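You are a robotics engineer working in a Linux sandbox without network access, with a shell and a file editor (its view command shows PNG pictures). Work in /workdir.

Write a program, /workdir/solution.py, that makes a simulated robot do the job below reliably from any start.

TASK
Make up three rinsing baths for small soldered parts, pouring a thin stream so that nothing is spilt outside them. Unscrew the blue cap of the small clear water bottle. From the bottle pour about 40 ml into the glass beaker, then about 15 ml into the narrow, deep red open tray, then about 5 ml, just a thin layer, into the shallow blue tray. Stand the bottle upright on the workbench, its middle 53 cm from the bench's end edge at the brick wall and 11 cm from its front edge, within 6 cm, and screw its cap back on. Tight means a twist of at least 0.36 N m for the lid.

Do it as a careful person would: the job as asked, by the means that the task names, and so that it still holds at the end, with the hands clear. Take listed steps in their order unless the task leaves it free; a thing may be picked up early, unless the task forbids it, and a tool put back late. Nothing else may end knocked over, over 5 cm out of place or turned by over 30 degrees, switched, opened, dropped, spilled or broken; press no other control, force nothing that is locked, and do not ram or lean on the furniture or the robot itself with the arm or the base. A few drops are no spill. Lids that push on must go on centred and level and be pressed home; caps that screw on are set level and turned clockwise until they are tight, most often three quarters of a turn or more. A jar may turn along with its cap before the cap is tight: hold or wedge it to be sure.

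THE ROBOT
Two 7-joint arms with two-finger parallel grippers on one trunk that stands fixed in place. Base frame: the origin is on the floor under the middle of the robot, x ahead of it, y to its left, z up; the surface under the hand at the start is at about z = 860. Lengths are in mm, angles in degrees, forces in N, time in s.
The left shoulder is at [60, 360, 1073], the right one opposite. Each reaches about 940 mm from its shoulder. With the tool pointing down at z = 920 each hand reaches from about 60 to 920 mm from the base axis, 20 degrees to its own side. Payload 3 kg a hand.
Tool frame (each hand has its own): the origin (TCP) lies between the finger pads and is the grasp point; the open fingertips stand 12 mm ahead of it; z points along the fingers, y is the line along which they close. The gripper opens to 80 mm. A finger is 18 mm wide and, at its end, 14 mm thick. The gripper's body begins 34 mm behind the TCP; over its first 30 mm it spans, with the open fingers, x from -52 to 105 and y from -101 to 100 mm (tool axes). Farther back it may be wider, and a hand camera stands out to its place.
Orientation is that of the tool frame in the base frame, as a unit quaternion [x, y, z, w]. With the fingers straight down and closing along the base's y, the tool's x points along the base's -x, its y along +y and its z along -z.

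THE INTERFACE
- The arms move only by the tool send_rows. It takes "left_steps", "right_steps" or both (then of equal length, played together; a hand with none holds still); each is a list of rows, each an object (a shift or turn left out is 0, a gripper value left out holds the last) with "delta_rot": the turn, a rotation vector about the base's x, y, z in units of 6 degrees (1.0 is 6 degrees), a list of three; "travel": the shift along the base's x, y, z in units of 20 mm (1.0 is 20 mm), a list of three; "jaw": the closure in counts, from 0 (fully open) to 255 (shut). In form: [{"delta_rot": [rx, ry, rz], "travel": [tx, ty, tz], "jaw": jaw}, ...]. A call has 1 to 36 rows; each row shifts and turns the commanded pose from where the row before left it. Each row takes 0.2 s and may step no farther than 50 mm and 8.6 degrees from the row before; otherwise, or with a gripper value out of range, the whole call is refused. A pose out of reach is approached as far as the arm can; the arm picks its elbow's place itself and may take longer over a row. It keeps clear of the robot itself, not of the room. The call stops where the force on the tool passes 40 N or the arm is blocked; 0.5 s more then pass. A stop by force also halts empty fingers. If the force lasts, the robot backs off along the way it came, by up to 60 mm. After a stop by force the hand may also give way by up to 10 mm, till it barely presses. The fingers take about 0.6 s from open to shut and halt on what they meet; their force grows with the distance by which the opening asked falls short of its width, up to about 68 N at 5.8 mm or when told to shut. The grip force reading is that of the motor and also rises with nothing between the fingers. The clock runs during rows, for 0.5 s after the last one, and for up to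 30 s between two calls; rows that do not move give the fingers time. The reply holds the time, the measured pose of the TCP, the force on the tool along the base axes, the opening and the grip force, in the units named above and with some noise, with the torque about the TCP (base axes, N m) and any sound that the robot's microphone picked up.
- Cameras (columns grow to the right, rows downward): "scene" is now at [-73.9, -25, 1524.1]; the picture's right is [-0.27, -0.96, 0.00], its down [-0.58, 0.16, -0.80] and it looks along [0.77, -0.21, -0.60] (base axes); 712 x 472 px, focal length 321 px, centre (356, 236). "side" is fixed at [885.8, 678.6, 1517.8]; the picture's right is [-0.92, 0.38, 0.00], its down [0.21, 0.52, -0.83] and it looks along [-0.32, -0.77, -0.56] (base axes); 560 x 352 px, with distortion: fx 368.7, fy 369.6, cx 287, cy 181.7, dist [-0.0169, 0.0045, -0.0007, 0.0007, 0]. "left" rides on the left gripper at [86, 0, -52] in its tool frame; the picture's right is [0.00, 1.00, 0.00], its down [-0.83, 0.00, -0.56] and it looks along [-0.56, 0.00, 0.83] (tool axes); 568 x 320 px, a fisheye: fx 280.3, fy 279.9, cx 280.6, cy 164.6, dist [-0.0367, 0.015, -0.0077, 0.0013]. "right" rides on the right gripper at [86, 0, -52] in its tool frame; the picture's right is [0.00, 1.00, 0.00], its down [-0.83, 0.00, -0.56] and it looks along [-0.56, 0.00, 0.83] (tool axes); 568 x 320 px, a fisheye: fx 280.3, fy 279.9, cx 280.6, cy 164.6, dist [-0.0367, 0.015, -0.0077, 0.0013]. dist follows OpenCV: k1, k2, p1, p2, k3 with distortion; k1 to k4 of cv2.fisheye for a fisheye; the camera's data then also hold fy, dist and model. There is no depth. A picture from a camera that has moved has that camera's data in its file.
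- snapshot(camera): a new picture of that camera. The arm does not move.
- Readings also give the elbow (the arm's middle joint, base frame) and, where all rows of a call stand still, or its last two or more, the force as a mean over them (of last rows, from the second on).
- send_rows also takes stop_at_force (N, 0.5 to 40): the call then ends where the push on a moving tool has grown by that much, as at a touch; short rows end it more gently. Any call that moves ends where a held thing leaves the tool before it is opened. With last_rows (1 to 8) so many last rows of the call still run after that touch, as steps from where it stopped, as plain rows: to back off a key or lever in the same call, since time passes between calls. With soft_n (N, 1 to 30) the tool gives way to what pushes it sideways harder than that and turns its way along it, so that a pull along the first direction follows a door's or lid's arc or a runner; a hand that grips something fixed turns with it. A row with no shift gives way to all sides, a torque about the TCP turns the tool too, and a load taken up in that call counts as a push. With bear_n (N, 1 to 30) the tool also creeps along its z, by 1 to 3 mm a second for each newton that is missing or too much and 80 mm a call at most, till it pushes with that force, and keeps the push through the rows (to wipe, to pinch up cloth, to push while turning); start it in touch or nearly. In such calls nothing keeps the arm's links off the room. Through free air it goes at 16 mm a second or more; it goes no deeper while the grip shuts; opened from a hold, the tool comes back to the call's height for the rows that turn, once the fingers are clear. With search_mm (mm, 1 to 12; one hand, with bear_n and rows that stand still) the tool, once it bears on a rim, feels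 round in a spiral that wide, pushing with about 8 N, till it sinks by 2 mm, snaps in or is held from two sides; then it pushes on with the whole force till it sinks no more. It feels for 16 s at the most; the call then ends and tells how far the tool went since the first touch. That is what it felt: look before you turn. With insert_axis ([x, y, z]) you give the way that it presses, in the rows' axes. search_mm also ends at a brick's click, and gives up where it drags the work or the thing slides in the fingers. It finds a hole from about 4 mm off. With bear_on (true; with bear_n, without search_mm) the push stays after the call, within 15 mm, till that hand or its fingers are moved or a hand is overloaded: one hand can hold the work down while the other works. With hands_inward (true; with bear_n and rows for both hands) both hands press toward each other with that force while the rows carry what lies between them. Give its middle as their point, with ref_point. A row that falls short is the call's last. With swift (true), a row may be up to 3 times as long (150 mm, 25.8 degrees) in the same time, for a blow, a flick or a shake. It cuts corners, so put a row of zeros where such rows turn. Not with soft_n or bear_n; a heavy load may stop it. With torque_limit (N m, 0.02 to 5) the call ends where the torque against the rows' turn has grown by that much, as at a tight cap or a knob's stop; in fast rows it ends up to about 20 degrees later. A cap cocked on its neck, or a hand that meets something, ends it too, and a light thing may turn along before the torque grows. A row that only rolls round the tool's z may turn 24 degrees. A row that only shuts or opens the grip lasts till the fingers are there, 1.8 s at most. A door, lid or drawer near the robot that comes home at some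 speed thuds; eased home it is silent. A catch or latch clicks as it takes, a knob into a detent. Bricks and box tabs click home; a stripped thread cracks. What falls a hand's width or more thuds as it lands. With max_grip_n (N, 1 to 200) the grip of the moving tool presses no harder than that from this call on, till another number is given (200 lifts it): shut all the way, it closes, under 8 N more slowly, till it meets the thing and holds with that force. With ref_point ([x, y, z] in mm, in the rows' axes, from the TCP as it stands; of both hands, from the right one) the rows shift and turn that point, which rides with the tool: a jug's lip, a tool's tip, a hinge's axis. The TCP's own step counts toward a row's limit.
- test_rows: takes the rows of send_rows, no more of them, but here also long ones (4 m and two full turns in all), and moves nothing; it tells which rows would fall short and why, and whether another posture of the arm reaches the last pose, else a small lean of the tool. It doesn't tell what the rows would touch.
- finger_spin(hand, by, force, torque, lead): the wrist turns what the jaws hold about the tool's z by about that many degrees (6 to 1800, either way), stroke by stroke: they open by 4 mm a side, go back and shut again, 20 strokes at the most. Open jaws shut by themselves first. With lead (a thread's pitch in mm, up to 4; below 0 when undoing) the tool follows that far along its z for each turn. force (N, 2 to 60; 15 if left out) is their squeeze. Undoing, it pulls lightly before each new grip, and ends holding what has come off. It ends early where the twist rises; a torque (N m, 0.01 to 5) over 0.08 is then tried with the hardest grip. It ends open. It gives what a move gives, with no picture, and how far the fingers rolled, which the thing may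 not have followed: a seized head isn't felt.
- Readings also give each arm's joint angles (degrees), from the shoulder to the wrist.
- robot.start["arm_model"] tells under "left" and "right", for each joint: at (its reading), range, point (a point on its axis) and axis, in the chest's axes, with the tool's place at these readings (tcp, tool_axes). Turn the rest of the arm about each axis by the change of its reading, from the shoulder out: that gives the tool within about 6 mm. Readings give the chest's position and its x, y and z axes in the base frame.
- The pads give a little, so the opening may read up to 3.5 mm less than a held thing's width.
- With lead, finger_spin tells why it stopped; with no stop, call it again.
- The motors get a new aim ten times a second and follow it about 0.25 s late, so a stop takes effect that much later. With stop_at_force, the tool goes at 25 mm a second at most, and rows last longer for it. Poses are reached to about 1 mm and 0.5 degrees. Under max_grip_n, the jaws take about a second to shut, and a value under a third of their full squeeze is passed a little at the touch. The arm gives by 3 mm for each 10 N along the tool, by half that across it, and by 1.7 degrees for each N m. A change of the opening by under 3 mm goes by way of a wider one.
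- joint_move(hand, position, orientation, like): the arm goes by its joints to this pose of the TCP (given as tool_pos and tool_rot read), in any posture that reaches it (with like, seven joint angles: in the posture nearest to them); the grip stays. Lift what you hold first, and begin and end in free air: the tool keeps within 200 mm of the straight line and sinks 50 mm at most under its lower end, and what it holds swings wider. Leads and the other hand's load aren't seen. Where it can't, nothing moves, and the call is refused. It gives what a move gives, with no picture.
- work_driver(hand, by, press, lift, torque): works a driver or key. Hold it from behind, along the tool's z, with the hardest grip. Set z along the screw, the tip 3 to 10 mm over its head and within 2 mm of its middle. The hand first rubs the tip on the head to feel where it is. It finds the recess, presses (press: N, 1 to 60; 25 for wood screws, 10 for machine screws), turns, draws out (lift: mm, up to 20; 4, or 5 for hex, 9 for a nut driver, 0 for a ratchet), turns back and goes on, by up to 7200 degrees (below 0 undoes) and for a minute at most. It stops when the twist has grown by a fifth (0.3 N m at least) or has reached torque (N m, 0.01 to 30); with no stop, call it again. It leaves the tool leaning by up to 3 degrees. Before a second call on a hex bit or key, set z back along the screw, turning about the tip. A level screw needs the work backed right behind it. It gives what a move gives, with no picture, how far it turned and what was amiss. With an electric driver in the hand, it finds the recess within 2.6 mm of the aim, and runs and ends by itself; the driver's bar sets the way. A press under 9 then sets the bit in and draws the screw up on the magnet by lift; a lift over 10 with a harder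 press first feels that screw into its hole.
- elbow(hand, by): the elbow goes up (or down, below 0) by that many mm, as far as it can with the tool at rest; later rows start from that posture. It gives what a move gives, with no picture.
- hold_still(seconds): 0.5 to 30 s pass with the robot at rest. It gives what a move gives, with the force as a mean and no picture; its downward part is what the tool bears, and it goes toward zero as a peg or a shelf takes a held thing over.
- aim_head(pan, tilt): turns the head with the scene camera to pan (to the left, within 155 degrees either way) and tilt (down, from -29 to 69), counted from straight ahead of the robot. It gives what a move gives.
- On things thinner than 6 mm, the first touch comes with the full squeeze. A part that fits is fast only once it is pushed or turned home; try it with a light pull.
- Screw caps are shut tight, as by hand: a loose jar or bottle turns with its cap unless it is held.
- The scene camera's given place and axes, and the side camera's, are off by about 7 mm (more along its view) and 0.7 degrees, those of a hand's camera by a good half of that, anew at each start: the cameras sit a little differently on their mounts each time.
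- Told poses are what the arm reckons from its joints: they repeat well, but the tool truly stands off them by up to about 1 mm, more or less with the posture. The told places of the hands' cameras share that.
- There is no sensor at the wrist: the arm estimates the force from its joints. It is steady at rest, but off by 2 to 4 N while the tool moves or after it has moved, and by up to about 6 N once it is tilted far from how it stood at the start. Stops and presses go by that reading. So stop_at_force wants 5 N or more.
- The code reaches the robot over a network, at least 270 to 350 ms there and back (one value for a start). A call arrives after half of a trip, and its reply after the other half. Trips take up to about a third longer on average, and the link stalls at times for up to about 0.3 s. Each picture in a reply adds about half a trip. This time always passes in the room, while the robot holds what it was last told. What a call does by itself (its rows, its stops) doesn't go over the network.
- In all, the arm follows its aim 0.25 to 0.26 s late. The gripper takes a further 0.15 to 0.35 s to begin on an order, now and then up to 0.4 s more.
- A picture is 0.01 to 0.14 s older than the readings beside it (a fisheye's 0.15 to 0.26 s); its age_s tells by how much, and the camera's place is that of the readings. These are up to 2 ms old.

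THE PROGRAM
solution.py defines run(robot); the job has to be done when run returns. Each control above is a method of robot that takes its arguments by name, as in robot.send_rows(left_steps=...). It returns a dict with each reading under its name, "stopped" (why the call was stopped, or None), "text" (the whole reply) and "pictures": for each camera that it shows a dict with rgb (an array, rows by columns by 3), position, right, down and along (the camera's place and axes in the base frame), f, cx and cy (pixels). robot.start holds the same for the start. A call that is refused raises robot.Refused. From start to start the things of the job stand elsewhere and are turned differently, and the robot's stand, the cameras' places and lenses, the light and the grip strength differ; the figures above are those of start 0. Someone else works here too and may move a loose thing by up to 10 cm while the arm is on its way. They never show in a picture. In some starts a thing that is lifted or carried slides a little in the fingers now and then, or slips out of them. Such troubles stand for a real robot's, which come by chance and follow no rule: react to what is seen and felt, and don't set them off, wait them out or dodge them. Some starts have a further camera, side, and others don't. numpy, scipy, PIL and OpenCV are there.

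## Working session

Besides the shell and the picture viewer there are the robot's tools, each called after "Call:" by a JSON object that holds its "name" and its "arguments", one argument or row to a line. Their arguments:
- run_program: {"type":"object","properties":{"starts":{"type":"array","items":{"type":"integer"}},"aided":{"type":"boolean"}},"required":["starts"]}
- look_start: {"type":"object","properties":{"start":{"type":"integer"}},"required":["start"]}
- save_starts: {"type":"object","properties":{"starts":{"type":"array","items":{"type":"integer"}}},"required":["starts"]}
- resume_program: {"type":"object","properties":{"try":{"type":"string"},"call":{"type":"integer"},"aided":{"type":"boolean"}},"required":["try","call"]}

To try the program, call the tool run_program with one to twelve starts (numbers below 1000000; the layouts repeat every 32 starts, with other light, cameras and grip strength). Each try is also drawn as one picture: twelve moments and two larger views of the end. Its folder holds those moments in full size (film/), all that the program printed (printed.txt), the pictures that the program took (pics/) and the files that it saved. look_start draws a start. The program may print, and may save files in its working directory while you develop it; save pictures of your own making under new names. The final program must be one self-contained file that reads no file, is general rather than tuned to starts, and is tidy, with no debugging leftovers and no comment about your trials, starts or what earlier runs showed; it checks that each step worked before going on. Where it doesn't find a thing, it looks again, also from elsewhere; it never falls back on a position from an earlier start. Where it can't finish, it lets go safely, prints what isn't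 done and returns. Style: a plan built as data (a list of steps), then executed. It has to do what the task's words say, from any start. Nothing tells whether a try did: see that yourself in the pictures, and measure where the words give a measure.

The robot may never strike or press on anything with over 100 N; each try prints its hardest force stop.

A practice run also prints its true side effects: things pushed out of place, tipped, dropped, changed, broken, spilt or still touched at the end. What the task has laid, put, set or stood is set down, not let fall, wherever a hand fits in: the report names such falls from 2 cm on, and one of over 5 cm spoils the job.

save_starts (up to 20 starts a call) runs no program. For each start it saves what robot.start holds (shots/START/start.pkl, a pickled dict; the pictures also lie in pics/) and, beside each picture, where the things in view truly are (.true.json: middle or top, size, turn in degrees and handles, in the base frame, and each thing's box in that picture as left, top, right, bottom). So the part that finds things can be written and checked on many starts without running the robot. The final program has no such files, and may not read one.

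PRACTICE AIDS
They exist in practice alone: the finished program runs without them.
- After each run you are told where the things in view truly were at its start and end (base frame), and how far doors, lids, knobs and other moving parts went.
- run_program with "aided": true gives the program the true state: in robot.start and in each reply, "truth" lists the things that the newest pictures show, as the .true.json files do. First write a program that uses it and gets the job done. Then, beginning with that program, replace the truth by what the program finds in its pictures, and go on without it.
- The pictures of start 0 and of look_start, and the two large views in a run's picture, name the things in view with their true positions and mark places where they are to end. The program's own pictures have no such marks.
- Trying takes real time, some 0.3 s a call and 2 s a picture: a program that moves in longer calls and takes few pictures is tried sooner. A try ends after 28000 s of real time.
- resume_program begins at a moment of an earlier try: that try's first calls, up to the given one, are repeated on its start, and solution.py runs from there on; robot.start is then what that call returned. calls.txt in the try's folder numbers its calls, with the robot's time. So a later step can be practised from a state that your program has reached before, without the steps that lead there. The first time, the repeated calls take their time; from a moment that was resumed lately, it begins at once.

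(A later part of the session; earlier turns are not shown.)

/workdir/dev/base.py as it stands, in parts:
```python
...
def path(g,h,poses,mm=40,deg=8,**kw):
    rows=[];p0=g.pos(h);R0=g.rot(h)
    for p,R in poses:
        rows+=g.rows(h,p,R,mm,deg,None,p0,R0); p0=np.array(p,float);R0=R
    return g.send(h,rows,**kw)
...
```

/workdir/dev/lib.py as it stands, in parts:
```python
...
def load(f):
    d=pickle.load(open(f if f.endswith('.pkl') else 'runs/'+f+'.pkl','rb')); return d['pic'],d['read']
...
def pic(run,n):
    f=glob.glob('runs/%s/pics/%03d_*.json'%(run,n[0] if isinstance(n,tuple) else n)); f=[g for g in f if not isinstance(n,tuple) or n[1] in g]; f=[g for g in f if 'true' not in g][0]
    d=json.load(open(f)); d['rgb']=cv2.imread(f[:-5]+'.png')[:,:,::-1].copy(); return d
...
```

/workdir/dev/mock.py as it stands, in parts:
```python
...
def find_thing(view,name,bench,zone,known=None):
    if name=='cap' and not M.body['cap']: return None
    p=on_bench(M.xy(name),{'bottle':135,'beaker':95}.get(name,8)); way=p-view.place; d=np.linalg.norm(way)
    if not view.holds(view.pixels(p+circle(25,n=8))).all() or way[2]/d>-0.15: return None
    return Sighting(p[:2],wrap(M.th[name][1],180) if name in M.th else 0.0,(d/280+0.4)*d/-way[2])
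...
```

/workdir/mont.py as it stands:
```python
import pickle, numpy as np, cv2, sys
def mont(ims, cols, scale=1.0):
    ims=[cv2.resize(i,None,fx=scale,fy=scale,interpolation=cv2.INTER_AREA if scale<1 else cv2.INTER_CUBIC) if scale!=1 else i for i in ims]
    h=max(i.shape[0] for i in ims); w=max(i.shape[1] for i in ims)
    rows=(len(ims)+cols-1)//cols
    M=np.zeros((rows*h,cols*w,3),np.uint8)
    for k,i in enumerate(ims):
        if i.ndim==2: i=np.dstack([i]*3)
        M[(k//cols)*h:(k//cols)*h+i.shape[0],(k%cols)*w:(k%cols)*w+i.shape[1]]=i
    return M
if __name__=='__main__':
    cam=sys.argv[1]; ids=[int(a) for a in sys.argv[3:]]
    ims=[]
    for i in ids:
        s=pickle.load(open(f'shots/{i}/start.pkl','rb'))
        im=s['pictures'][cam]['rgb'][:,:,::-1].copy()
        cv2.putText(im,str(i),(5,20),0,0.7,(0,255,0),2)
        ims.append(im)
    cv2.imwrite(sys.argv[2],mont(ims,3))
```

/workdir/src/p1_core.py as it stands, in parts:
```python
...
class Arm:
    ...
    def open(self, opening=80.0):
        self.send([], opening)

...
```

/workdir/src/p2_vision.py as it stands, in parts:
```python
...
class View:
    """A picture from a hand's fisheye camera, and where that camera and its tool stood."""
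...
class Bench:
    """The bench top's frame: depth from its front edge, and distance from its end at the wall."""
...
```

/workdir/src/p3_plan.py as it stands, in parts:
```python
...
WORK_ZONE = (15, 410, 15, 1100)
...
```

```bash
cd /workdir && cp -r src src_bak_040 && grep -h find_mount runs/040_start78/log.txt runs/040_start79/log.txt runs/037_start83/log.txt; grep -h "bench \[" runs/037_start83/log.txt; grep -h find_bench runs/040_start7*/log.txt; cat runs/040_start78/printed.txt | cut -c1-170 | head -50; ls runs/037_start83/pics | grep -v true | grep left.json | tr '\n' ' '
```

```text
   4    5.9   find_mount [0.8, -2.4, -1.8, 0.1]
   9   16.2   find_mount [-1.1, -2.3, -2.6, 0.1]
   4    5.7   find_mount [5.2, -3.2, -0.7, 0.6]
   9   15.9   find_mount [1.1, 0.6, -6.0, 0.1]
   4    5.8   find_mount [0.1, -1.0, 3.5, 0.4]
  10   17.7   find_mount [4.9, 2.0, -1.6, 0.3]
  10   17.7 bench [590.4, -543.5] 0.3 {'red tray': ([685.1, 195.8], -25, 1.8), 'blue tray': ([676.9, -128.7], 84, 2.2), 'bottle': ([678.0, -236.4], -1, 1.3), 'beaker': ([750.6, -393.7], 0, 2.1)}
   0    0.0   find_bench ([594.1, -542.0], -0.0)
   9   16.2   find_bench ([590.5, -544.8], 0.08)
   0    0.0   find_bench ([637.4, -500.0], -0.51)
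   9   15.9   find_bench ([638.5, -501.0], -0.18)
cap [655.9, 405.5] call 51
tilt 44 touch True h 14.8 F [ 2.5 -1.2  1.5] M [0.03 0.26 0.02] J [34.0, 30.0, -23.0, 114.0, -46.0, 51.0, -52.0]
tilt 34 touch True h 17.9 F [ 2.5 -0.2  1.7] M [-0.1   0.21  0.02] J [37.0, 33.0, -23.0, 112.0, -53.0, 59.0, -46.0]
tilt 116 touch True h 14.6 F [-1.5 -1.2 -0.3] M [ 0.13 -0.26 -0.25] J [-4.0, 27.0, 0.0, 111.0, 32.0, 53.0, -126.0]
tilt 124 touch True h 15.0 F [-1.4  0.1  0. ] M [ 0.   -0.23 -0.11] J [-8.0, 29.0, 2.0, 109.0, 38.0, 58.0, -131.0]
  look 70 cap 160 {'cap': ([655.5, 406.0], 3, 0.86), 'lying cap': ([649.2, 408.2], -16, 1.61)}
  look 72 cap 80 {'cap': ([657.1, 407.1], -2, 0.82), 'lying cap': ([658.1, 413.3], 82, 1.55)}
tip 0 w 28.6 28.6 touch False h 18.4 J [-18.0, 29.0, 8.0, 108.0, 25.0, 56.0, -127.0]
  look 84 lying cap 240 {'cap': None, 'lying cap': ([656.6, 396.9], 80, 0.78)}
  look 86 lying cap 200 {'cap': None, 'lying cap': ([655.9, 398.4], 82, 0.82)}
  look 88 lying cap 160 {'cap': None, 'lying cap': ([656.0, 398.9], 81, 0.95)}
  look 90 lying cap 120 {'cap': None, 'lying cap': ([656.6, 400.5], 81, 0.86)}
  look 92 lying cap 80 {'cap': ([656.9, 393.5], -1, 1.45), 'lying cap': ([658.1, 401.1], 80, 0.91)}
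tip 1 w 28.7 28.7 touch False h 19.1 J [-20.0, 29.0, 12.0, 109.0, 24.0, 55.0, -125.0]
  look 104 cap 240 {'cap': ([655.4, 405.2], 1, 0.81), 'lying cap': ([652.1, 399.2], 62, 1.47)}
  look 106 cap 200 {'cap': ([655.4, 405.8], -1, 0.85), 'lying cap': ([649.3, 403.3], 22, 1.62)}
  look 108 cap 160 {'cap': ([655.0, 406.4], -3, 0.84), 'lying cap': None}
  look 110 cap 120 {'cap': ([655.5, 406.8], 1, 0.79), 'lying cap': ([652.4, 412.1], -61, 1.64)}
  look 112 cap 80 {'cap': ([656.1, 406.9], -3, 0.79), 'lying cap': ([657.3, 412.9], 79, 1.62)}
tip 2 w 28.7 28.7 touch False h 19.3 J [-26.0, 29.0, 17.0, 109.0, 20.0, 54.0, -123.0]
  look 124 lying cap 240 {'cap': ([653.4, 406.5], -19, 1.72), 'lying cap': ([650.5, 400.7], 79, 0.77)}
  look 126 lying cap 200 {'cap': None, 'lying cap': ([649.9, 401.5], 78, 0.93)}
  look 128 lying cap 160 {'cap': None, 'lying cap': ([650.0, 402.5], 79, 0.86)}
  look 130 lying cap 120 {'cap': None, 'lying cap': ([650.8, 403.7], 80, 0.92)}
  look 132 lying cap 80 {'cap': ([650.4, 396.9], -55, 1.52), 'lying cap': ([651.9, 404.2], 79, 0.9)}
tip 3 w 28.8 28.8 touch False h 18.5 J [-27.0, 29.0, 19.0, 110.0, 19.0, 53.0, -124.0]
  look 144 cap 160 {'cap': ([648.4, 408.6], 3, 0.82), 'lying cap': ([642.4, 410.6], -18, 1.65)}
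  look 146 cap 80 {'cap': ([649.7, 409.5], -3, 0.79), 'lying cap': ([650.8, 415.6], 83, 1.55)}
000_left.json 002_left.json 005_left.json 062_left.json 214_left.json 217_left.json 221_left.json 226_left.json 250_left.json 253_left.json 276_left.json 278_left.json 281_left.json 284_left.json 297_left.json 319_left.json 322_left.json 325_left.json 352_left.json 355_left.json 358_left.json 361_left.json 372_left.json 
```

```bash
cd /workdir && cat dev/mock.py; cat dev/false.py
```

```text
"""Kinematic stand-in for the robot with truth-based vision: python3 dev/mock.py LAYOUTS [trouble seed]"""
exec(open('/workdir/dev/lib.py').read())
from scipy.spatial import cKDTree
class Refused(Exception): pass
RGB=np.zeros((320,568,3),np.uint8); RGB[...,2]=200
class Mock:
    Refused=Refused
    def __init__(s,i,seed=None,verbose=False):
        s.start=start(i); T=truth(i); s.t=0; s.n=0; s.verbose=verbose; s.warn={}; s.rng=np.random.default_rng(seed); s.trouble=seed is not None
        W=T['workbench right end']['top']; s.bench=Bench((W[0]-190,W[1]-330),0)
        s.th={n:[np.array(T[k]['centre'][:2],float),T[k]['yaw']] for n,k in (('beaker','lab beaker'),('red tray','small red tray'),('blue tray','blue load tray'))}
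        s.body={'bottle':[on_bench(T['water bottle']['centre']),np.eye(3)],'cap':None}; s.screw=300.0; s.vol=150.; s.delta=0.; s.jerk=0.; s.got=Counter()
        s.pose={h:list(pose_of(s.start,h)) for h in ('left','right')}; s.w={'left':80.,'right':80.}; s.held={'left':None,'right':None}
        s.moves=list(s.rng.integers(10,130,2)) if s.trouble else []; s.slips=2 if s.trouble else 0; s.events=[]
    def cap(s):
        b=s.body['bottle']; return s.body['cap'][0] if s.body['cap'] else b[0]+b[1][:,2]*(CAP_Z+3*(300-s.screw)/360)
    def ring(s): b=s.body['bottle']; return b[0]+b[1][:,2]*RING_Z
    def reply(s,stopped=None):
        s.n+=1; s.t+=0.9; r=dict(time_s=s.t,stopped=stopped)
        for h,(p,R) in s.pose.items():
            r.update({h+'_tool_pos':p.tolist(),h+'_tool_rot':Rotation.from_matrix(R).as_quat().tolist(),h+'_grip_width':s.w[h],h+'_grasp_force':40. if s.held[h] else 0.})
        return r
    def say(s,k,v=0):
        if k not in s.warn or v<s.warn[k][0]: s.warn[k]=(round(float(v)),s.n)
    def move_thing(s):
        free=list(s.th)+[k for k in ('bottle','cap') if s.body[k] and not any(x and (x[0]==k or k=='bottle' and x[0]=='screw') for x in s.held.values())]
        k=min(free,key=lambda k:min(np.linalg.norm(p[:2]-s.xy(k)) for p,_ in s.pose.values())+s.rng.uniform(0,150))
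        for _ in range(200):
            d=yaw(s.rng.uniform(0,360))[:2,0]*s.rng.uniform(40,100); xy=s.xy(k)+d; l=s.bench.local(xy)
            pts=on_bench(xy)+BOTTLE
            if l[0]>50 and l[1]>50 and s.place().room(pts,k)>15 and all(np.linalg.norm(p[:2]-xy)>130 or p[2]>1070 for p,_ in s.pose.values()):
                if k in s.th: s.th[k][0]=xy
                else: s.body[k][0]=s.body[k][0]+(*d,0)
                s.events.append('%d moved %s'%(s.n,k)); return
    def xy(s,k): return s.th[k][0] if k in s.th else s.body[k][0][:2]
    def place(s):
        w=Workplace(s.bench); w.things={k:Sighting(v[0],v[1],0) for k,v in s.th.items()}
        for k in ('bottle','cap'):
            if s.body[k] and not any(x and x[0]==k for x in s.held.values()): w.things[k]=Sighting(s.body[k][0][:2],0,0)
        return w
    def jaw(s,h,w):
        p,R=s.pose[h]
        if w>=s.w[h]:
            x=s.held[h]; s.held[h]=None; s.w[h]=w
            if x and x[0]!='screw': s.drop(x[0])
            return
        if s.held[h]: return
        b=s.body['bottle']; k=None
        if R[2,2]>-0.7 and np.linalg.norm((b[0]-p)[:2])<12 and p[2]-b[0][2]<110: k,width='bottle',54.5; s.delta=s.rng.normal(0,3.3)
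        if R[2,2]<-0.7 and np.linalg.norm(s.cap()+(0,0,15)-p)<9:
            k,width=('cap' if s.body['cap'] else 'screw' if any(s.held.values()) else 'bottle'),28.7
        elif R[2,2]<-0.7 and np.linalg.norm(b[0]+(0,0,148)-p)<9: k,width='bottle',26.
        if k and w<width:
            s.w[h]=width; s.held[h]=(k,) if k=='screw' else (k,(s.body[k][0]-p)@R,R.T@s.body[k][1],p[2])
        else: s.w[h]=w
    def drop(s,k):
        b=s.body[k]
        if b[0][2]-BENCH_Z>8: s.say('dropped '+k,-(b[0][2]-BENCH_Z))
        s.body[k]=[on_bench(b[0]),np.eye(3)]
    def check(s,h):
        p,R=s.pose[h]; x=s.held[h]; o='left' if h=='right' else 'right'
        arm=ARMS[h]; P=Pose(p,0,0); P.__dict__['rot']=R
        if arm.slack(P)<0: s.say('reach '+h,arm.slack(P))
        def pts(h):
            q=HAND.copy(); f=(q[:,2]>-34); q[f,1]-=np.sign(q[f,1])*(40-s.w[h]/2); return s.pose[h][0]+q@s.pose[h][1].T
        mine=pts(h); w=s.place()
        if mine[:,2].min()<BENCH_Z-1: s.say('bench '+h,mine[:,2].min()-BENCH_Z)
        d=cKDTree(pts(o)).query(mine)[0].min()
        if d<12 and not (s.pose["left"][1][2,2]<-0.9 and np.linalg.norm((s.pose["left"][0]-s.pose["right"][0])[:2])<5): s.say("hands",d)
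        if x and x[0]=='bottle': b=s.body['bottle']; mine=np.vstack([mine,b[0]+BOTTLE@b[1].T])
        if s.held[o] and s.held[o][0]=='bottle' and np.linalg.norm((s.body['bottle'][0]-p)[:2])>15:
            b=s.body['bottle']; d=cKDTree(b[0]+BOTTLE@b[1].T).query(mine)[0].min()
            if d<12: s.say('held bottle',d)
        for n,sol in zip(['fixed%d'%i for i in range(len(KEEP_OUT))]+list(w.things),w.solids()):
            if n in('bottle','cap') and np.linalg.norm(sol.xy-p[:2])<14: continue
            g=sol.gap(mine)
            if g<4: s.say('%s hits %s'%(h,n),g)
    def send_rows(s,left_steps=None,right_steps=None,stop_at_force=None,torque_limit=None,swift=False,**kw):
        h='left' if left_steps else 'right'; rows=left_steps or right_steps; stopped=None
        if not 1<=len(rows)<=36: raise Refused('rows %d'%len(rows))
        for r in rows:
            if np.linalg.norm(r.get('travel',0))*20>50*(1+2*swift) or np.linalg.norm(r.get('delta_rot',0))*6>8.6*(1+2*swift): raise Refused('long row %s'%r)
        s.jerk=s.rng.normal(0,1.4)
        if s.moves and s.n>=min(s.moves) and sum(np.linalg.norm(r.get('travel',0)) for r in rows)>5: s.moves.remove(min(s.moves)); s.move_thing()
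        for r in rows:
            s.t+=0.2
            if 'jaw' in r: s.jaw(h,80*(1-r['jaw']/255))
            for _ in range(2):
                d=np.array(r.get('travel',(0,0,0)))*10; a=np.array(r.get('delta_rot',(0,0,0)))*3; x=s.held[h]
                p,R=s.pose[h][0]+d,Rotation.from_rotvec(a,degrees=True).as_matrix()@s.pose[h][1]
                if x and x[0]=='screw':
                    s.screw=max(s.screw-a[2],0)
                    if s.screw>300: s.screw=300; stopped=torque_limit and 'the torque grew'
                    if d[2]>0.1 and stop_at_force:
                        if s.screw>1: stopped='force'
                        else: s.body['cap']=[s.cap(),np.eye(3)]; s.held[h]=('cap',(s.cap()-s.pose[h][0])@R,R.T,-1e3)
                elif x:
                    b=[p+R@x[1],R@x[2]]
                    if x[0]=='cap' and d[2]<0 and np.linalg.norm((b[0]-s.ring())[:2])<4 and b[0][2]<BENCH_Z+CAP_Z+3:
                        s.body['cap']=None; s.screw=0; s.held[h]=('screw',); stopped='force'
                    elif b[0][2]<BENCH_Z-1 and d[2]<0:
                        stopped='force'
                        if not stop_at_force: s.say('rammed bench')
                    else:
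                        s.body[x[0]]=b
                        if s.slips and 0<p[2]-x[3]<25 and d[2]>0 and s.rng.random()<0.12:
                            s.slips-=1
                            if s.rng.random()<0.5: s.events.append('%d lost %s'%(s.n,x[0])); s.body[x[0]]=[on_bench(b[0]),np.eye(3)]; s.held[h]=None; s.w[h]=0
                            else: s.events.append('%d slid %s'%(s.n,x[0])); s.held[h]=(x[0],x[1]-R[2]*min(p[2]-x[3],s.rng.uniform(4,14)),x[2],-1e3)
                if stopped: break
                s.pose[h]=[p,R]; s.check(h); s.flow(0.1)
            if stopped: break
        s.flow(0.45); s.flow(0.45)
        if s.verbose: print(s.n,h,len(rows),np.round(s.pose[h][0]),round(s.w[h]),stopped or '')
        return s.reply(stopped)
    def flow(s,dt):
        b=s.body['bottle']; tilt=math.degrees(math.acos(min(b[1][2,2],1))); q=max(tilt-tilt_keeping(s.vol+s.delta+s.jerk),0)*ML_PER_DEGREE*-math.expm1(-dt/DRAIN_TIME)
        if q:
            lip=b[0]+LIP_Z*b[1][:,2]; k=min(s.th,key=lambda k:np.linalg.norm(s.th[k][0]-lip[:2]))
            s.vol-=q; s.got[k if np.linalg.norm(s.th[k][0]-lip[:2])<16 else 'SPILT']+=q
    def test_rows(s,**kw): return s.reply()
    def joint_move(s,**kw): return s.reply()
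    def hold_still(s,seconds): s.t+=seconds; return s.reply()
    def snapshot(s,camera):
        p,R=s.pose[camera]; A=CAMERA_AXES@R.T
        return dict(s.reply(),pictures={camera:dict(s.start['pictures'][camera],rgb=RGB,position=p+R@CAMERA_PLACE,right=A[0],down=A[1],along=A[2])})
find_mount=lambda *a: np.zeros(4)
find_bench=lambda views: M.bench
def find_thing(view,name,bench,zone,known=None):
    if name=='cap' and not M.body['cap']: return None
    p=on_bench(M.xy(name),{'bottle':135,'beaker':95}.get(name,8)); way=p-view.place; d=np.linalg.norm(way)
    if not view.holds(view.pixels(p+circle(25,n=8))).all() or way[2]/d>-0.15: return None
    return Sighting(p[:2],wrap(M.th[name][1],180) if name in M.th else 0.0,(d/280+0.4)*d/-way[2])
def find_ring(view,near,axis,spread,standing=False): return M.ring() if np.abs(M.ring()-near).max()<spread+1 else None
shows_bath=lambda view,name,seen,ring: np.linalg.norm(seen.xy-M.xy(name))<7
shows_cap=lambda view,ring,over: not M.body['cap']
cap_pixels=lambda view: np.eye(320,568,dtype=bool)
find_level=lambda view,ring,axis,lo,hi: (M.vol+M.rng.normal(0,0.2))/ML_PER_MM+EMPTY_LEVEL
if __name__=='__main__':
    import io,contextlib,time,traceback
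    L=[i for r in sys.argv[1].split(',') for i in range(int(r.split('-')[0]),int(r.split('-')[-1])+1)]
    for i in L:
        M=Mock(i,int(sys.argv[2])*100+i if len(sys.argv)>2 and sys.argv[2]!='-' else None,len(sys.argv)>3); l=Link(M); ARMS={h:Arm(l,h) for h in ('left','right')}
        out=io.StringIO(); t0=time.time()
        try:
            with contextlib.redirect_stdout(sys.stdout if M.verbose else out): run(M)
        except Exception: traceback.print_exc()
        lines=[x for x in out.getvalue().splitlines() if ' ml are' not in x]
        print(i,'%d calls %ds cpu %d'%(M.n,M.t,time.time()-t0),{k:round(float(v),1) for k,v in M.got.items()},'goal %d screw %d'%(np.linalg.norm(M.bench.local(M.xy('bottle'))-GOAL),M.screw),M.events or '',M.warn or '',lines,flush=True)
import sys,glob,re,os,pickle,json,numpy as np
sys.path.insert(0,'/workdir/dev')
from cam import truth
N={'beaker':'lab beaker','red tray':'small red tray','blue tray':'blue load tray'}
tot={}
for r in sorted(sum((glob.glob('runs/%s_*'%a) for a in sys.argv[1:]),[])):
    if not os.path.exists(r+'/log.txt'): continue
    L=open(r+'/log.txt').read().split('\n'); S=[]
    for l in L:
        m=re.match(r"\s*(\d+)\s+\S+\s+find_thing \('([a-z ]+)', \(\[(\S+), (\S+)\], \S+, ([0-9.]+)\)",l)
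        if m: S.append((int(m[1]),m[2],np.array([float(m[3]),float(m[4])]),float(m[5])))
    grips=[(int(l.split()[0]),np.array(json.loads(re.search(r'\[[^\]]*\]',l[l.index('}'):])[0]))) for l in L if re.search(r"max_grip_n': 5\d|stop_at_force': 6",l)]
    for name in ('beaker','red tray','blue tray','bottle','cap'):
        s=[x for x in S if x[1]==name]; tot[name]=tot.get(name,0)+len(s)
        if not s: continue
        for n,_,xy,d in s:
            if name in N: e=np.linalg.norm(xy-np.median([x[2] for x in s if x[3]<5] or [xy],axis=0))
            else:
                c=[g[:2] for k,g in grips if (g[2]<900)==(name=='cap')]
                e=min([np.linalg.norm(xy-g) for g in c] or [0])
            if e>14+1.5*d: print(r,n,name,xy,'doubt',d,'off %.0f'%e)
print(tot)
```

```bash
cd /workdir && grep -H "Could not" runs/0[2-4]*/printed.txt | cut -c1-160 | grep -i cap | head -40; sed -n '/STEP 8/,$p' runs/037_start83/log.txt | cut -c1-200 | head -50; ls runs/037_start83
```

```text
runs/021_start12/printed.txt:Could not set the cap on the bottle: the cap has slid in the fingers.
runs/021_start23/printed.txt:Could not set the cap on the bottle: the cap is not between the fingers.
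runs/028_start33/printed.txt:Could not set the cap on the bottle: the left arm was stopped on its way: it fell short.
runs/028_start33/printed.txt:Could not set the cap on the bottle: the left arm was stopped on its way: it fell short.
runs/028_start33/printed.txt:Could not set the cap on the bottle: the left arm was stopped on its way: it fell short.
runs/028_start33/printed.txt:Could not set the cap on the bottle: the left arm was stopped on its way: it fell short.
runs/034_start42/printed.txt:Could not set the cap on the bottle: the cap has slid in the fingers.
runs/035_start52/printed.txt:Could not set the cap on the bottle: the cap has slid in the fingers.
runs/036_start67/printed.txt:Could not set the cap on the bottle: the cap does not go over the neck.
runs/036_start69/printed.txt:Could not set the cap on the bottle: the cap has slid in the fingers.
runs/036_start70/printed.txt:Could not set the cap on the bottle: the left arm was stopped on its way: stopped in row 7 (left hand): the held thing left the too
runs/037_start83/printed.txt:Could not set the cap on the bottle: the cap has slid in the fingers.
runs/037_start83/printed.txt:Could not set the cap on the bottle: the left arm was stopped on its way: stopped in row 7 (left hand): the held thing left the too
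runs/037_start83/printed.txt:Could not set the cap on the bottle: the cap does not go over the neck.
runs/037_start83/printed.txt:Could not set the cap on the bottle: the cap does not go over the neck.
runs/037_start83/printed.txt:Could not set the cap on the bottle: the cap does not go over the neck.
runs/037_start88/printed.txt:Could not set the cap on the bottle: the cap has slid in the fingers.
 175  364.1 STEP 8 set the cap on the bottle
 176  369.5 l 18  [653.5, 407.4, 925.4] F [1.4, -0.5, 1.1] M [0.1, 0.03, 0.1] w 60.5 0.0 J [-1.0, 19.0, -3.0, 116.0, 2.0, 45.0, -6.0]  
 177  369.5 snapshot left 
 177  369.5   find_thing ('beaker', None)
 177  369.5   find_thing ('red tray', ([685.6, 199.6], -25, 3.3))
 177  369.5   find_thing ('blue tray', None)
 177  369.5   find_thing ('cap', ([654.1, 407.5], 0, 0.8))
 178  372.6 l 6  [654.0, 407.7, 875.0] F [-1.5, -1.4, 0.4] M [0.14, -0.26, 0.15] w 60.5 0.1 J [-2.0, 24.0, -3.0, 117.0, 2.0, 39.0, -6.0]  
 179  374.6 l 1 {'max_grip_n': 55.0} [654.0, 407.7, 875.2] F [-1.2, -1.3, 0.6] M [0.14, -0.25, 0.14] w 28.5 49.0 J [-2.0, 24.0, -3.0, 117.0, 2.0, 39.0, -6.0]  
 180  374.6 snapshot left 
 181  377.4 l 7  [654.0, 407.9, 1060.5] F [0.8, -1.7, -0.3] M [0.16, -0.01, -0.15] w 28.5 49.6 J [-1.0, 9.0, -4.0, 109.0, 1.0, 63.0, -5.0]  
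 182  380.6 l 12  [697.9, -13.2, 1055.7] F [-1.6, 0.4, 0.5] M [-0.21, -0.25, 0.08] w 28.1 47.5 J [25.0, 38.0, 8.0, 66.0, -5.0, 77.0, 56.0]  
 183  380.6 snapshot left 
 184  383.5 hold_still  
 185  387.6 l 16  [655.4, 406.6, 889.5] F [-0.6, -1.2, -0.8] M [0.13, -0.12, 0.09] w 28.1 47.7 J [-4.0, 22.0, -1.0, 117.0, 1.0, 40.0, -5.0]  
 186  389.9 l 10 {'stop_at_force': 6.0} [655.7, 406.4, 879.6] F [0.4, -1.2, 2.4] M [0.13, 0.04, 0.06] w 28.1 47.3 J [-4.0, 23.0, -1.0, 117.0, 0.0, 39.0, -5.0] stopped in row 7 (left hand): the force o
 187  392.1 l 5  [655.0, 406.5, 949.2] F [0.6, -1.6, -0.2] M [0.18, -0.03, -0.23] w 50.3 0.1 J [-4.0, 16.0, -1.0, 116.0, 0.0, 48.0, -5.0]  
 188  392.1 snapshot left 
 188  392.1   find_thing ('beaker', None)
 188  392.1   find_thing ('red tray', ([686.0, 198.9], -25, 2.8))
 188  392.1   find_thing ('blue tray', None)
 188  392.1   find_thing ('cap', ([655.7, 407.6], -1, 0.9))
 189  397.0 l 16  [431.1, 461.3, 1229.6] F [0.6, -0.2, 1.6] M [0.1, -0.21, -0.06] w 50.3 0.1 J [-1.0, -32.0, -11.0, 126.0, -6.0, 86.0, -99.0]  
 190  397.0 snapshot right 
 190  397.0   find_ring ([698.4, -11.6, 991.6], [68.06, -0.04, -0.16])
 191  399.1 l 1  [430.6, 460.9, 1230.0] F [-1.6, -0.9, 2.3] M [0.2, -0.4, -0.12] w 64.4 0.0 J [-1.0, -32.0, -11.0, 126.0, -6.0, 86.0, -99.0]  
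 192  400.5 r 1  [697.9, -12.3, 923.0] F [-3.3, 2.3, -1.7] M [-0.02, -0.35, -0.08] w 62.4 0.1 J [42.0, 42.0, -1.0, 102.0, -113.0, 73.0, -33.0]  
 193  401.9 r 1  [697.9, -12.3, 923.0] F [-3.3, 2.3, -1.5] M [0.0, -0.33, -0.1] w 80.0 0.1 J [42.0, 42.0, -1.0, 102.0, -113.0, 73.0, -33.0]  
 194  401.9 snapshot right 
 194  401.9   find_ring ([698.7, -11.7, 991.3], [67.89, -0.09, 0.16])
 195  405.3 r 10  [608.7, 20.2, 1074.5] F [-1.8, 2.4, -2.6] M [0.06, -0.34, -0.16] w 80.0 0.1 J [47.0, 19.0, 3.0, 115.0, -105.0, 76.0, -44.0]  
 196  409.6 r 17  [429.1, -460.0, 1229.4] F [0.2, 2.3, -0.6] M [-0.18, -0.01, 0.0] w 80.0 0.0 J [26.0, -38.0, -29.0, 126.0, -18.0, 89.0, -87.0]  
 197  411.3 r 0 joint_move [430.2, -459.6, 1230.2] F  J [1.0, -32.0, -12.0, 126.0, -6.0, 86.0, -99.0] 
 197  411.3 STEP 7 stand the bottle at its place
 198  415.5 r 16  [613.1, 30.6, 1074.5] F [-2.1, 0.7, -1.6] M [0.02, -0.27, 0.05] w 80.0 0.1 J [26.0, 26.0, 30.0, 109.0, -107.0, 90.0, -49.0]  
 199  415.5 snapshot right 
 199  415.5   find_thing ('beaker', None)
 199  415.5   find_thing ('red tray', None)
 199  415.5   find_thing ('blue tray', None)
 199  415.5   find_thing ('bottle', ([700.3, -12.7], 1, 1.2))
 199  415.5   find_thing ('cap', None)
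 200  418.4 r 5  [615.2, 30.2, 964.6] F [-0.9, 0.9, -2.8] M [-0.06, -0.42, 0.04] w 80.0 0.1 J [28.0, 39.0, 28.0, 107.0, -111.0, 94.0, -41.0]  
 201  418.4 snapshot right 
 201  418.4   find_thing ('beaker', None)
 201  418.4   find_thing ('red tray', None)
 201  418.4   find_thing ('blue tray', None)
 201  418.4   find_thing ('bottle', ([702.3, -12.8], -7, 2.4))
 201  418.4   find_thing ('cap', None)
 202  421.4 r 7  [689.9, -6.4, 922.4] F [-1.9, 2.5, -1.0] M [0.05, -0.33, 0.04] w 80.0 0.0 J [25.0, 46.0, 22.0, 99.0, -117.0, 88.0, -40.0]  
 203  421.4 snapshot right 
calls.txt
film
film.png
log.txt
pics
pour126.pkl
pour139.pkl
pour153.pkl
pour61.pkl
pour72.pkl
pour85.pkl
printed.txt
solution.py
state0.pkl
state1.pkl
state2.pkl
state3.pkl
state4.pkl
state5.pkl
state6.pkl
state7.pkl
state8.pkl
```

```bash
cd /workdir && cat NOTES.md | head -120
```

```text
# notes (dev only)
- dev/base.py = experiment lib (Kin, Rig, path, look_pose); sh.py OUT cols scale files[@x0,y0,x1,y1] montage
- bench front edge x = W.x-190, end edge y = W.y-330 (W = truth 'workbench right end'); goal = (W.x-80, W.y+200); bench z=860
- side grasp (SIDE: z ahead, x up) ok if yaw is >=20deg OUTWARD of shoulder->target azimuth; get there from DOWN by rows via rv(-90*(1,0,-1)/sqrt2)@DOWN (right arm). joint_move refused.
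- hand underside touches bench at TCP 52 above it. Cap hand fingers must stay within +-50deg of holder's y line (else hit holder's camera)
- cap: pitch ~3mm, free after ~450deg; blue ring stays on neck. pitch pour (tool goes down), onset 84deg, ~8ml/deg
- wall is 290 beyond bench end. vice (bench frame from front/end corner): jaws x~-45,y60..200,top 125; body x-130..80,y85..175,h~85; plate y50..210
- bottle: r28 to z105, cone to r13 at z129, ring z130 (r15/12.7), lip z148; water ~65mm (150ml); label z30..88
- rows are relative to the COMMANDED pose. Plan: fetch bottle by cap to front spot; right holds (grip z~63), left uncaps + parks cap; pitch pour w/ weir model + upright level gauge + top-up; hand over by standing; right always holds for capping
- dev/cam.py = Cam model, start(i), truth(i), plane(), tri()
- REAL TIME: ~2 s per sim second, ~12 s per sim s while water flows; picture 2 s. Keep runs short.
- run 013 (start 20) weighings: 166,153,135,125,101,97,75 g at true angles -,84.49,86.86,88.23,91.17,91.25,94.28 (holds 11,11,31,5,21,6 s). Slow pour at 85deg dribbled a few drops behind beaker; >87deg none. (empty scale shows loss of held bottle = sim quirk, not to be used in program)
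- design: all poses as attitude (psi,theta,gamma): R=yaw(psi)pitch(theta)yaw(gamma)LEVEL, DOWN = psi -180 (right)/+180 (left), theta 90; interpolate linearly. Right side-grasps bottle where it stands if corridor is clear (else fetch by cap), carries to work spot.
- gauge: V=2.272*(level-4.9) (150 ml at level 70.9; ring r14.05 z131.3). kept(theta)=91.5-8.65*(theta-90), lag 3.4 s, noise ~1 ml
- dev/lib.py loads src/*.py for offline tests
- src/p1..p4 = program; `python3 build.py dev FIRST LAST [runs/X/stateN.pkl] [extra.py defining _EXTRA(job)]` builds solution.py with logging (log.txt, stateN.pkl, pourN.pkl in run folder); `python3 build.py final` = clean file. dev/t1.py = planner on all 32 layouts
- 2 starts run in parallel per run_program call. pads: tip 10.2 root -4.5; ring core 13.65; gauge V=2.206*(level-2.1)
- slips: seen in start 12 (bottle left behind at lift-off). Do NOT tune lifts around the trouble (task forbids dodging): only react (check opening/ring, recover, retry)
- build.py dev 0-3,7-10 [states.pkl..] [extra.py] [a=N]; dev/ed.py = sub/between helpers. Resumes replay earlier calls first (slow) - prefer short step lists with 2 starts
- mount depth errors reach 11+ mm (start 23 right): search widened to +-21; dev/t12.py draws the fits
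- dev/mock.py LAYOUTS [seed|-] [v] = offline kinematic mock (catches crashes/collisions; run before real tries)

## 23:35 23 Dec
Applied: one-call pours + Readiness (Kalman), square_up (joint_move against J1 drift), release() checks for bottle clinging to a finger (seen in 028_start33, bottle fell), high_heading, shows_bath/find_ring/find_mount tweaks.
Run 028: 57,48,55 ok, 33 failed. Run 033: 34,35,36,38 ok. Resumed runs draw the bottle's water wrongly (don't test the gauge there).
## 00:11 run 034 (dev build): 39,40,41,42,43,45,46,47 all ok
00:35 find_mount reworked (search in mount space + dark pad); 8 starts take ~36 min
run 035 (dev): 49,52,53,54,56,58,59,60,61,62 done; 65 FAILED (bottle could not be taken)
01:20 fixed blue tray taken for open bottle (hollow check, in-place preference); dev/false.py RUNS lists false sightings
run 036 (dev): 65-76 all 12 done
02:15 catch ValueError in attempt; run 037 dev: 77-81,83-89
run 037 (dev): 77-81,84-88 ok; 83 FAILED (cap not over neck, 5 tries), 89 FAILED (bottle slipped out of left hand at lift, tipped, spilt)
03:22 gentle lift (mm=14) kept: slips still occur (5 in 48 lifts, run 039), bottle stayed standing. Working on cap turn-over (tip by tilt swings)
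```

```bash
cd /workdir && awk '$1>=204 && $1<=262' runs/037_start83/log.txt | grep -v "None)" | cut -c1-230 | tail -48; grep -n -B8 -A12 "held thing left" runs/036_start70/log.txt | grep -v "None)" | cut -c1-260
```

```text
 228  469.3 snapshot right 
 228  469.3   find_ring ([697.9, -11.2, 991.6], [68.46, 0.54, 8.93])
 229  470.8 r 1  [695.2, -10.4, 923.3] F [-1.9, 2.4, -1.1] M [0.01, -0.3, -0.1] w 79.6 0.0 J [23.0, 47.0, 24.0, 99.0, -119.0, 89.0, -41.0]  
 230  471.8 r 1  [697.5, -11.5, 922.8] F [-2.9, 2.4, -2.4] M [-0.11, -0.46, -0.02] w 79.6 0.1 J [23.0, 47.0, 24.0, 99.0, -119.0, 89.0, -40.0]  
 231  474.2 r 1 {'max_grip_n': 50.0} [697.6, -11.5, 923.0] F [-2.7, 2.6, -2.8] M [-0.12, -0.5, -0.05] w 53.8 40.0 J [23.0, 47.0, 24.0, 99.0, -119.0, 89.0, -40.0]  
 232  474.2 snapshot right 
 232  474.2   find_ring ([698.5, -10.8, 991.6], [68.2, -0.27, 0.77])
 232  474.2   shows_cap False
 232  474.2 STEP 8 set the cap on the bottle
 233  479.9 l 18  [655.2, 408.1, 926.2] F [-0.2, -2.2, 1.2] M [0.19, -0.05, 0.3] w 59.7 0.1 J [-4.0, 19.0, -1.0, 116.0, 0.0, 45.0, -5.0]  
 234  479.9 snapshot left 
 234  479.9   find_thing ('cap', ([673.7, 415.8], 1, 1.0))
 235  483.7 l 10  [673.7, 416.4, 926.6] F [-0.9, -2.5, 1.0] M [0.25, -0.16, 0.09] w 59.7 0.1 J [-4.0, 21.0, -1.0, 112.0, 1.0, 47.0, -6.0]  
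 236  483.7 snapshot left 
 236  483.7   find_thing ('cap', ([674.0, 415.6], -1, 0.8))
 237  486.8 l 6  [674.4, 415.8, 876.4] F [-1.0, -2.6, 2.1] M [0.22, -0.16, 0.15] w 59.7 0.2 J [-4.0, 26.0, -1.0, 112.0, 1.0, 41.0, -6.0]  
 238  488.8 l 1 {'max_grip_n': 55.0} [674.5, 415.8, 876.6] F [-0.8, -1.7, 1.8] M [0.16, -0.19, 0.12] w 28.1 52.5 J [-4.0, 26.0, -1.0, 112.0, 1.0, 41.0, -6.0]  
 239  488.8 snapshot left 
 240  491.5 l 7  [673.4, 415.8, 1060.9] F [-0.3, -1.5, 0.2] M [0.06, -0.2, -0.07] w 28.1 52.5 J [-4.0, 12.0, -1.0, 104.0, 0.0, 64.0, -6.0]  
 241  494.9 l 13  [697.2, -12.0, 1057.0] F [0.5, -0.5, 2.1] M [0.11, 0.1, 0.09] w 28.1 52.9 J [24.0, 38.0, 10.0, 66.0, -6.0, 76.0, 51.0]  
 242  494.9 snapshot left 
 242  494.9   find_ring ([696.8, -10.9, 991.3], [-0.26, -0.15, 64.71])
 242  494.9   find_neck ([696.8, -10.9], 0, 0.6)
 243  497.3 l 5  [697.3, -10.6, 1028.2] F [-0.2, -1.8, 2.0] M [0.16, -0.15, 0.08] w 28.1 52.5 J [24.0, 38.0, 10.0, 70.0, -6.0, 72.0, 51.0]  
 244  498.3 l 1  [697.6, -10.6, 1028.2] F [-0.8, -1.3, 2.2] M [0.1, -0.17, 0.02] w 28.1 52.0 J [23.0, 38.0, 10.0, 69.0, -6.0, 73.0, 50.0]  
 245  499.4 l 1  [696.1, -11.0, 1029.3] F [-3.5, -1.8, 1.3] M [0.2, -0.36, -0.07] w 28.1 52.4 J [24.0, 38.0, 10.0, 70.0, -7.0, 73.0, 51.0]  
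 246  500.4 l 1  [697.1, -11.2, 1028.0] F [-4.1, -0.4, 0.1] M [0.02, -0.46, -0.02] w 28.1 52.4 J [24.0, 38.0, 10.0, 70.0, -6.0, 72.0, 51.0]  
 247  502.2 l 10 {'stop_at_force': 6.0} [697.6, -11.3, 1024.8] F [-0.5, -0.8, 2.9] M [0.01, -0.06, 0.04] w 28.1 52.9 J [24.0, 38.0, 10.0, 70.0, -6.0, 72.0, 51.0] stopped in row 5 (left hand): the force on the tool changed by as mu
 248  519.6 l 3 {'bear_n': 10, 'search_mm': 5} [701.9, -13.5, 1024.8] F [-0.4, 1.8, 9.5] M [0.12, -0.11, 0.02] w 28.1 52.8 J [24.0, 39.0, 9.0, 68.0, -6.0, 73.0, 51.0]  
 249  521.9 hold_still  
 250  526.1 l 16  [654.5, 406.2, 884.4] F [-1.0, -1.1, 2.4] M [0.05, -0.24, 0.22] w 28.1 52.5 J [-5.0, 23.0, 0.0, 117.0, 0.0, 40.0, -4.0]  
 251  528.0 l 8 {'stop_at_force': 6.0} [656.0, 406.6, 876.7] F [-1.7, -0.4, 2.9] M [-0.02, -0.29, 0.17] w 28.1 51.8 J [-5.0, 24.0, 0.0, 117.0, 0.0, 40.0, -5.0] stopped in row 6 (left hand): the force on the tool changed by as much
 252  530.2 l 5  [655.3, 406.6, 946.8] F [-0.1, -1.2, 1.1] M [0.08, 0.02, -0.1] w 49.9 0.1 J [-4.0, 17.0, 0.0, 116.0, -0.0, 47.0, -4.0]  
 253  530.2 snapshot left 
 253  530.2   find_thing ('red tray', ([685.9, 199.4], -25, 2.9))
 253  530.2   find_thing ('cap', ([655.7, 407.8], -2, 0.8))
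 254  535.2 l 16  [428.8, 460.0, 1230.3] F [-0.1, -2.6, 0.7] M [0.33, -0.07, -0.02] w 49.9 0.0 J [-1.0, -32.0, -10.0, 126.0, -6.0, 86.0, -100.0]  
 255  535.2 snapshot right 
 255  535.2   find_ring ([698.3, -11.2, 991.6], [68.19, -0.23, 0.78])
 256  537.1 l 1  [428.9, 460.0, 1230.3] F [-0.7, -1.7, 0.3] M [0.21, -0.09, -0.01] w 64.0 0.1 J [-1.0, -32.0, -10.0, 126.0, -6.0, 86.0, -100.0]  
 257  538.5 r 1  [697.4, -11.8, 922.9] F [-1.6, 2.2, -3.0] M [-0.04, -0.49, -0.09] w 61.6 0.0 J [23.0, 47.0, 24.0, 99.0, -119.0, 89.0, -40.0]  
 258  539.8 r 1  [697.4, -11.8, 922.9] F [-1.5, 2.2, -3.1] M [-0.04, -0.49, -0.08] w 79.6 0.0 J [23.0, 47.0, 24.0, 99.0, -119.0, 89.0, -40.0]  
 259  539.8 snapshot right 
 259  539.8   find_ring ([698.9, -11.1, 991.3], [67.96, -0.53, 1.19])
 260  543.2 r 10  [611.8, 30.8, 1074.8] F [-0.9, 1.7, -3.1] M [0.06, -0.39, -0.1] w 79.6 0.0 J [24.0, 27.0, 32.0, 109.0, -107.0, 91.0, -50.0]  
 261  547.2 r 16  [429.7, -459.6, 1229.8] F [-0.4, 1.6, -0.7] M [-0.11, -0.03, -0.04] w 79.6 0.1 J [-1.0, -32.0, -10.0, 126.0, -5.0, 85.0, -100.0]  
 261  547.2 STEP 7 stand the bottle at its place
 262  552.1 r 16  [612.8, 30.0, 1075.4] F [-1.9, 1.9, -3.2] M [-0.03, -0.42, -0.05] w 79.6 0.0 J [23.0, 27.0, 32.0, 109.0, -108.0, 91.0, -50.0]  
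57-  15   33.5   find_ring ([747.2, -2.1, 991.6], [68.76, 1.15, 10.53])
58-  16   35.2 r 1  [744.9, -2.0, 922.3] F [-0.3, -1.5, -5.5] M [0.12, -0.64, 0.05] w 80.0 0.2 J [28.0, 43.0, 8.0, 99.0, -138.0, 63.0, -29.0]  
59-  17   36.3 r 1  [746.5, -1.7, 923.6] F [0.3, -2.0, -5.8] M [0.09, -0.58, 0.1] w 80.0 0.0 J [28.0, 43.0, 8.0, 99.0, -137.0, 64.0, -29.0]  
60-  18   37.3 r 1  [747.5, -1.3, 923.0] F [0.3, -2.7, -6.6] M [0.04, -0.63, 0.2] w 80.0 0.0 J [28.0, 43.0, 8.0, 98.0, -137.0, 63.0, -30.0]  
61-  19   39.3 r 1 {'max_grip_n': 50.0} [747.3, -1.3, 923.1] F [0.6, -2.2, -6.0] M [0.04, -0.63, 0.19] w 55.0 46.3 J [28.0, 43.0, 8.0, 98.0, -137.0, 63.0, -30.0]  
62-  20   39.3 snapshot right 
63-  20   39.3   find_ring ([747.1, -2.6, 991.6], [68.04, 1.06, 0.22])
64-  20   39.3   shows_cap True
65:  21   42.5 r 6  [746.9, -1.3, 1075.3] F [1.7, -0.5, -6.7] M [0.1, -0.78, -0.03] w 22.1 0.0 J [27.0, 28.0, 8.0, 101.0, -130.0, 53.0, -40.0] stopped in row 6 (right hand): the held thing left the tool; the commanded pose is now the measured one 
66-  22   44.9 hold_still  
67-  23   45.9 l 1  [429.9, 459.8, 1229.4] F [0.3, -1.3, 1.8] M [0.14, 0.02, 0.15] w 80.0 0.0 J [3.0, -32.0, -13.0, 126.0, -7.0, 86.0, -98.0]  
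68-  24   47.0 l 1  [430.0, 460.1, 1230.5] F [0.9, -1.0, 1.9] M [0.08, 0.02, 0.07] w 80.0 0.0 J [3.0, -32.0, -13.0, 126.0, -7.0, 86.0, -98.0]  
69-  25   48.2 r 1  [746.9, -1.2, 1075.6] F [1.7, -0.6, -6.5] M [0.05, -0.74, -0.01] w 14.6 0.2 J [27.0, 28.0, 8.0, 101.0, -130.0, 53.0, -40.0]  
70-  26   52.7 r 18  [429.5, -459.1, 1230.1] F [-0.7, 0.0, -0.4] M [0.04, -0.13, 0.05] w 14.6 0.0 J [10.0, -34.0, -18.0, 126.0, -10.0, 86.0, -95.0]  
71-  26   52.7 STEP 1 take hold of the bottle
72-  27   58.2 r 19  [651.8, 4.4, 1074.5] F [0.9, -0.8, -6.2] M [0.05, -0.7, 0.03] w 79.5 0.1 J [23.0, 17.0, 19.0, 118.0, -128.0, 62.0, -38.0]  
73-  28   58.2 snapshot right 
74-  28   58.2   find_thing ('beaker', ([778.7, -207.0], 0, 2.1))
75-  28   58.2   find_thing ('red tray', ([765.0, 344.8], -12, 4.0))
--
545- 246  531.7   find_thing ('red tray', ([764.7, 341.0], -16, 2.6))
547- 246  531.7   find_thing ('cap', ([709.9, 501.2], 1, 0.8))
548- 247  535.0 l 6  [709.9, 501.0, 875.7] F [0.8, -0.2, 1.3] M [0.02, 0.2, 0.13] w 59.6 0.1 J [-4.0, 34.0, -10.0, 100.0, 8.0, 46.0, -17.0]  
549- 248  537.2 l 1 {'max_grip_n': 55.0} [709.9, 500.9, 875.9] F [1.3, -0.2, 1.6] M [-0.02, 0.25, 0.15] w 28.5 52.7 J [-4.0, 34.0, -10.0, 100.0, 8.0, 46.0, -17.0]  
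550- 249  537.2 snapshot left 
551- 250  540.0 l 7  [709.5, 500.9, 1061.0] F [2.3, -0.3, 1.0] M [-0.01, 0.34, 0.0] w 28.5 52.3 J [-3.0, 21.0, -11.0, 91.0, 4.0, 68.0, -15.0]  
552: 251  542.2 l 14  [694.6, 318.5, 1082.8] F [1.2, -2.8, 1.2] M [0.09, 0.35, 0.22] w 0.0 19.0 J [10.0, 15.0, -8.0, 97.0, 2.0, 68.0, 23.0] stopped in row 7 (left hand): the held thing left the tool; the commanded pose is now the measured one [('heard', 'thud'
553- 252  544.5 hold_still  
554- 253  546.0 l 1  [694.8, 324.5, 1082.6] F [2.6, 1.9, 1.2] M [-0.25, 0.38, 0.09] w 14.0 0.1 J [10.0, 15.0, -8.0, 97.0, 2.0, 68.0, 23.0]  
555- 254  550.0 l 16  [431.1, 459.7, 1228.8] F [2.4, 1.0, 0.1] M [-0.25, 0.22, -0.04] w 14.0 0.0 J [10.0, -34.0, -18.0, 126.0, -10.0, 86.0, -95.0]  
556- 255  551.5 r 1  [726.4, 28.8, 923.0] F [3.4, 0.7, -6.5] M [0.04, -0.74, -0.17] w 61.8 0.0 J [15.0, 46.0, 26.0, 101.0, -145.0, 70.0, -36.0]  
557- 256  552.9 r 1  [726.4, 28.8, 923.0] F [3.5, 0.9, -6.5] M [0.04, -0.74, -0.18] w 79.8 0.0 J [15.0, 46.0, 26.0, 101.0, -145.0, 70.0, -36.0]  
558- 257  552.9 snapshot right 
559- 257  552.9   find_ring ([727.9, 27.6, 991.3], [67.84, 0.69, 1.69])
560- 258  556.5 r 10  [631.9, 29.2, 1075.3] F [2.7, -0.8, -5.9] M [0.08, -0.63, 0.02] w 79.8 0.1 J [12.0, 18.0, 33.0, 119.0, -130.0, 65.0, -40.0]  
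561- 259  560.9 r 18  [429.8, -461.2, 1230.6] F [-1.4, -1.6, 0.1] M [0.19, -0.13, 0.17] w 79.8 0.2 J [-2.0, -32.0, -10.0, 126.0, -5.0, 86.0, -100.0]  
562- 259  560.9 STEP 7 stand the bottle at its place
563- 260  566.2 r 18  [632.1, 28.4, 1074.7] F [-0.5, -1.3, -5.7] M [0.15, -0.58, 0.13] w 79.8 0.0 J [10.0, 19.0, 36.0, 119.0, -131.0, 66.0, -41.0]  
564- 261  566.2 snapshot right 
```

```bash
cd /workdir && cat > dev/t20.py <<'EOF'
exec(open('/workdir/dev/lib.py').read())
import re
# gather close looks at the cap from all runs (left camera about 66 mm over the bench, pointing down)
out=[]
for r in sorted(glob.glob('runs/0[2-4]*_start*')):
    if not os.path.exists(r+'/log.txt'): continue
    L=open(r+'/log.txt').read()
    m=re.findall(r'find_mount (\[.*\]|None)',L); m=[x for x in m if x!='None']
    b=re.findall(r'find_bench \((\[.*\]), (\S+)\)',L)
    if not m or not b: continue
    mount=np.array(json.loads(m[0])); bench=Bench(json.loads(b[-1][0]),float(b[-1][1]))
    run=os.path.basename(r)
    for f in sorted(glob.glob(r+'/pics/*_left.json')):
        n=int(os.path.basename(f)[:3]); d=json.load(open(f))
        if 'position' not in d or not 960<d['position'][2]<1015: continue
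        p=pic(run,(n,'left')); v=View(p,mount)
        if v.tool[1][2,2]>-0.98: continue
        s=find_thing(v,'cap',bench,WORK_ZONE)
        out.append((run,n,p,mount,bench.corner,bench.angle,s and tuple(s)))
pickle.dump(out,open('dev/caplooks.pkl','wb')); print(len(out),sum(o[-1] is not None for o in out))
EOF
time python3 dev/t20.py
```

```text
186 172
real	0m13.061s
user	0m10.516s
sys	0m0.872s
```

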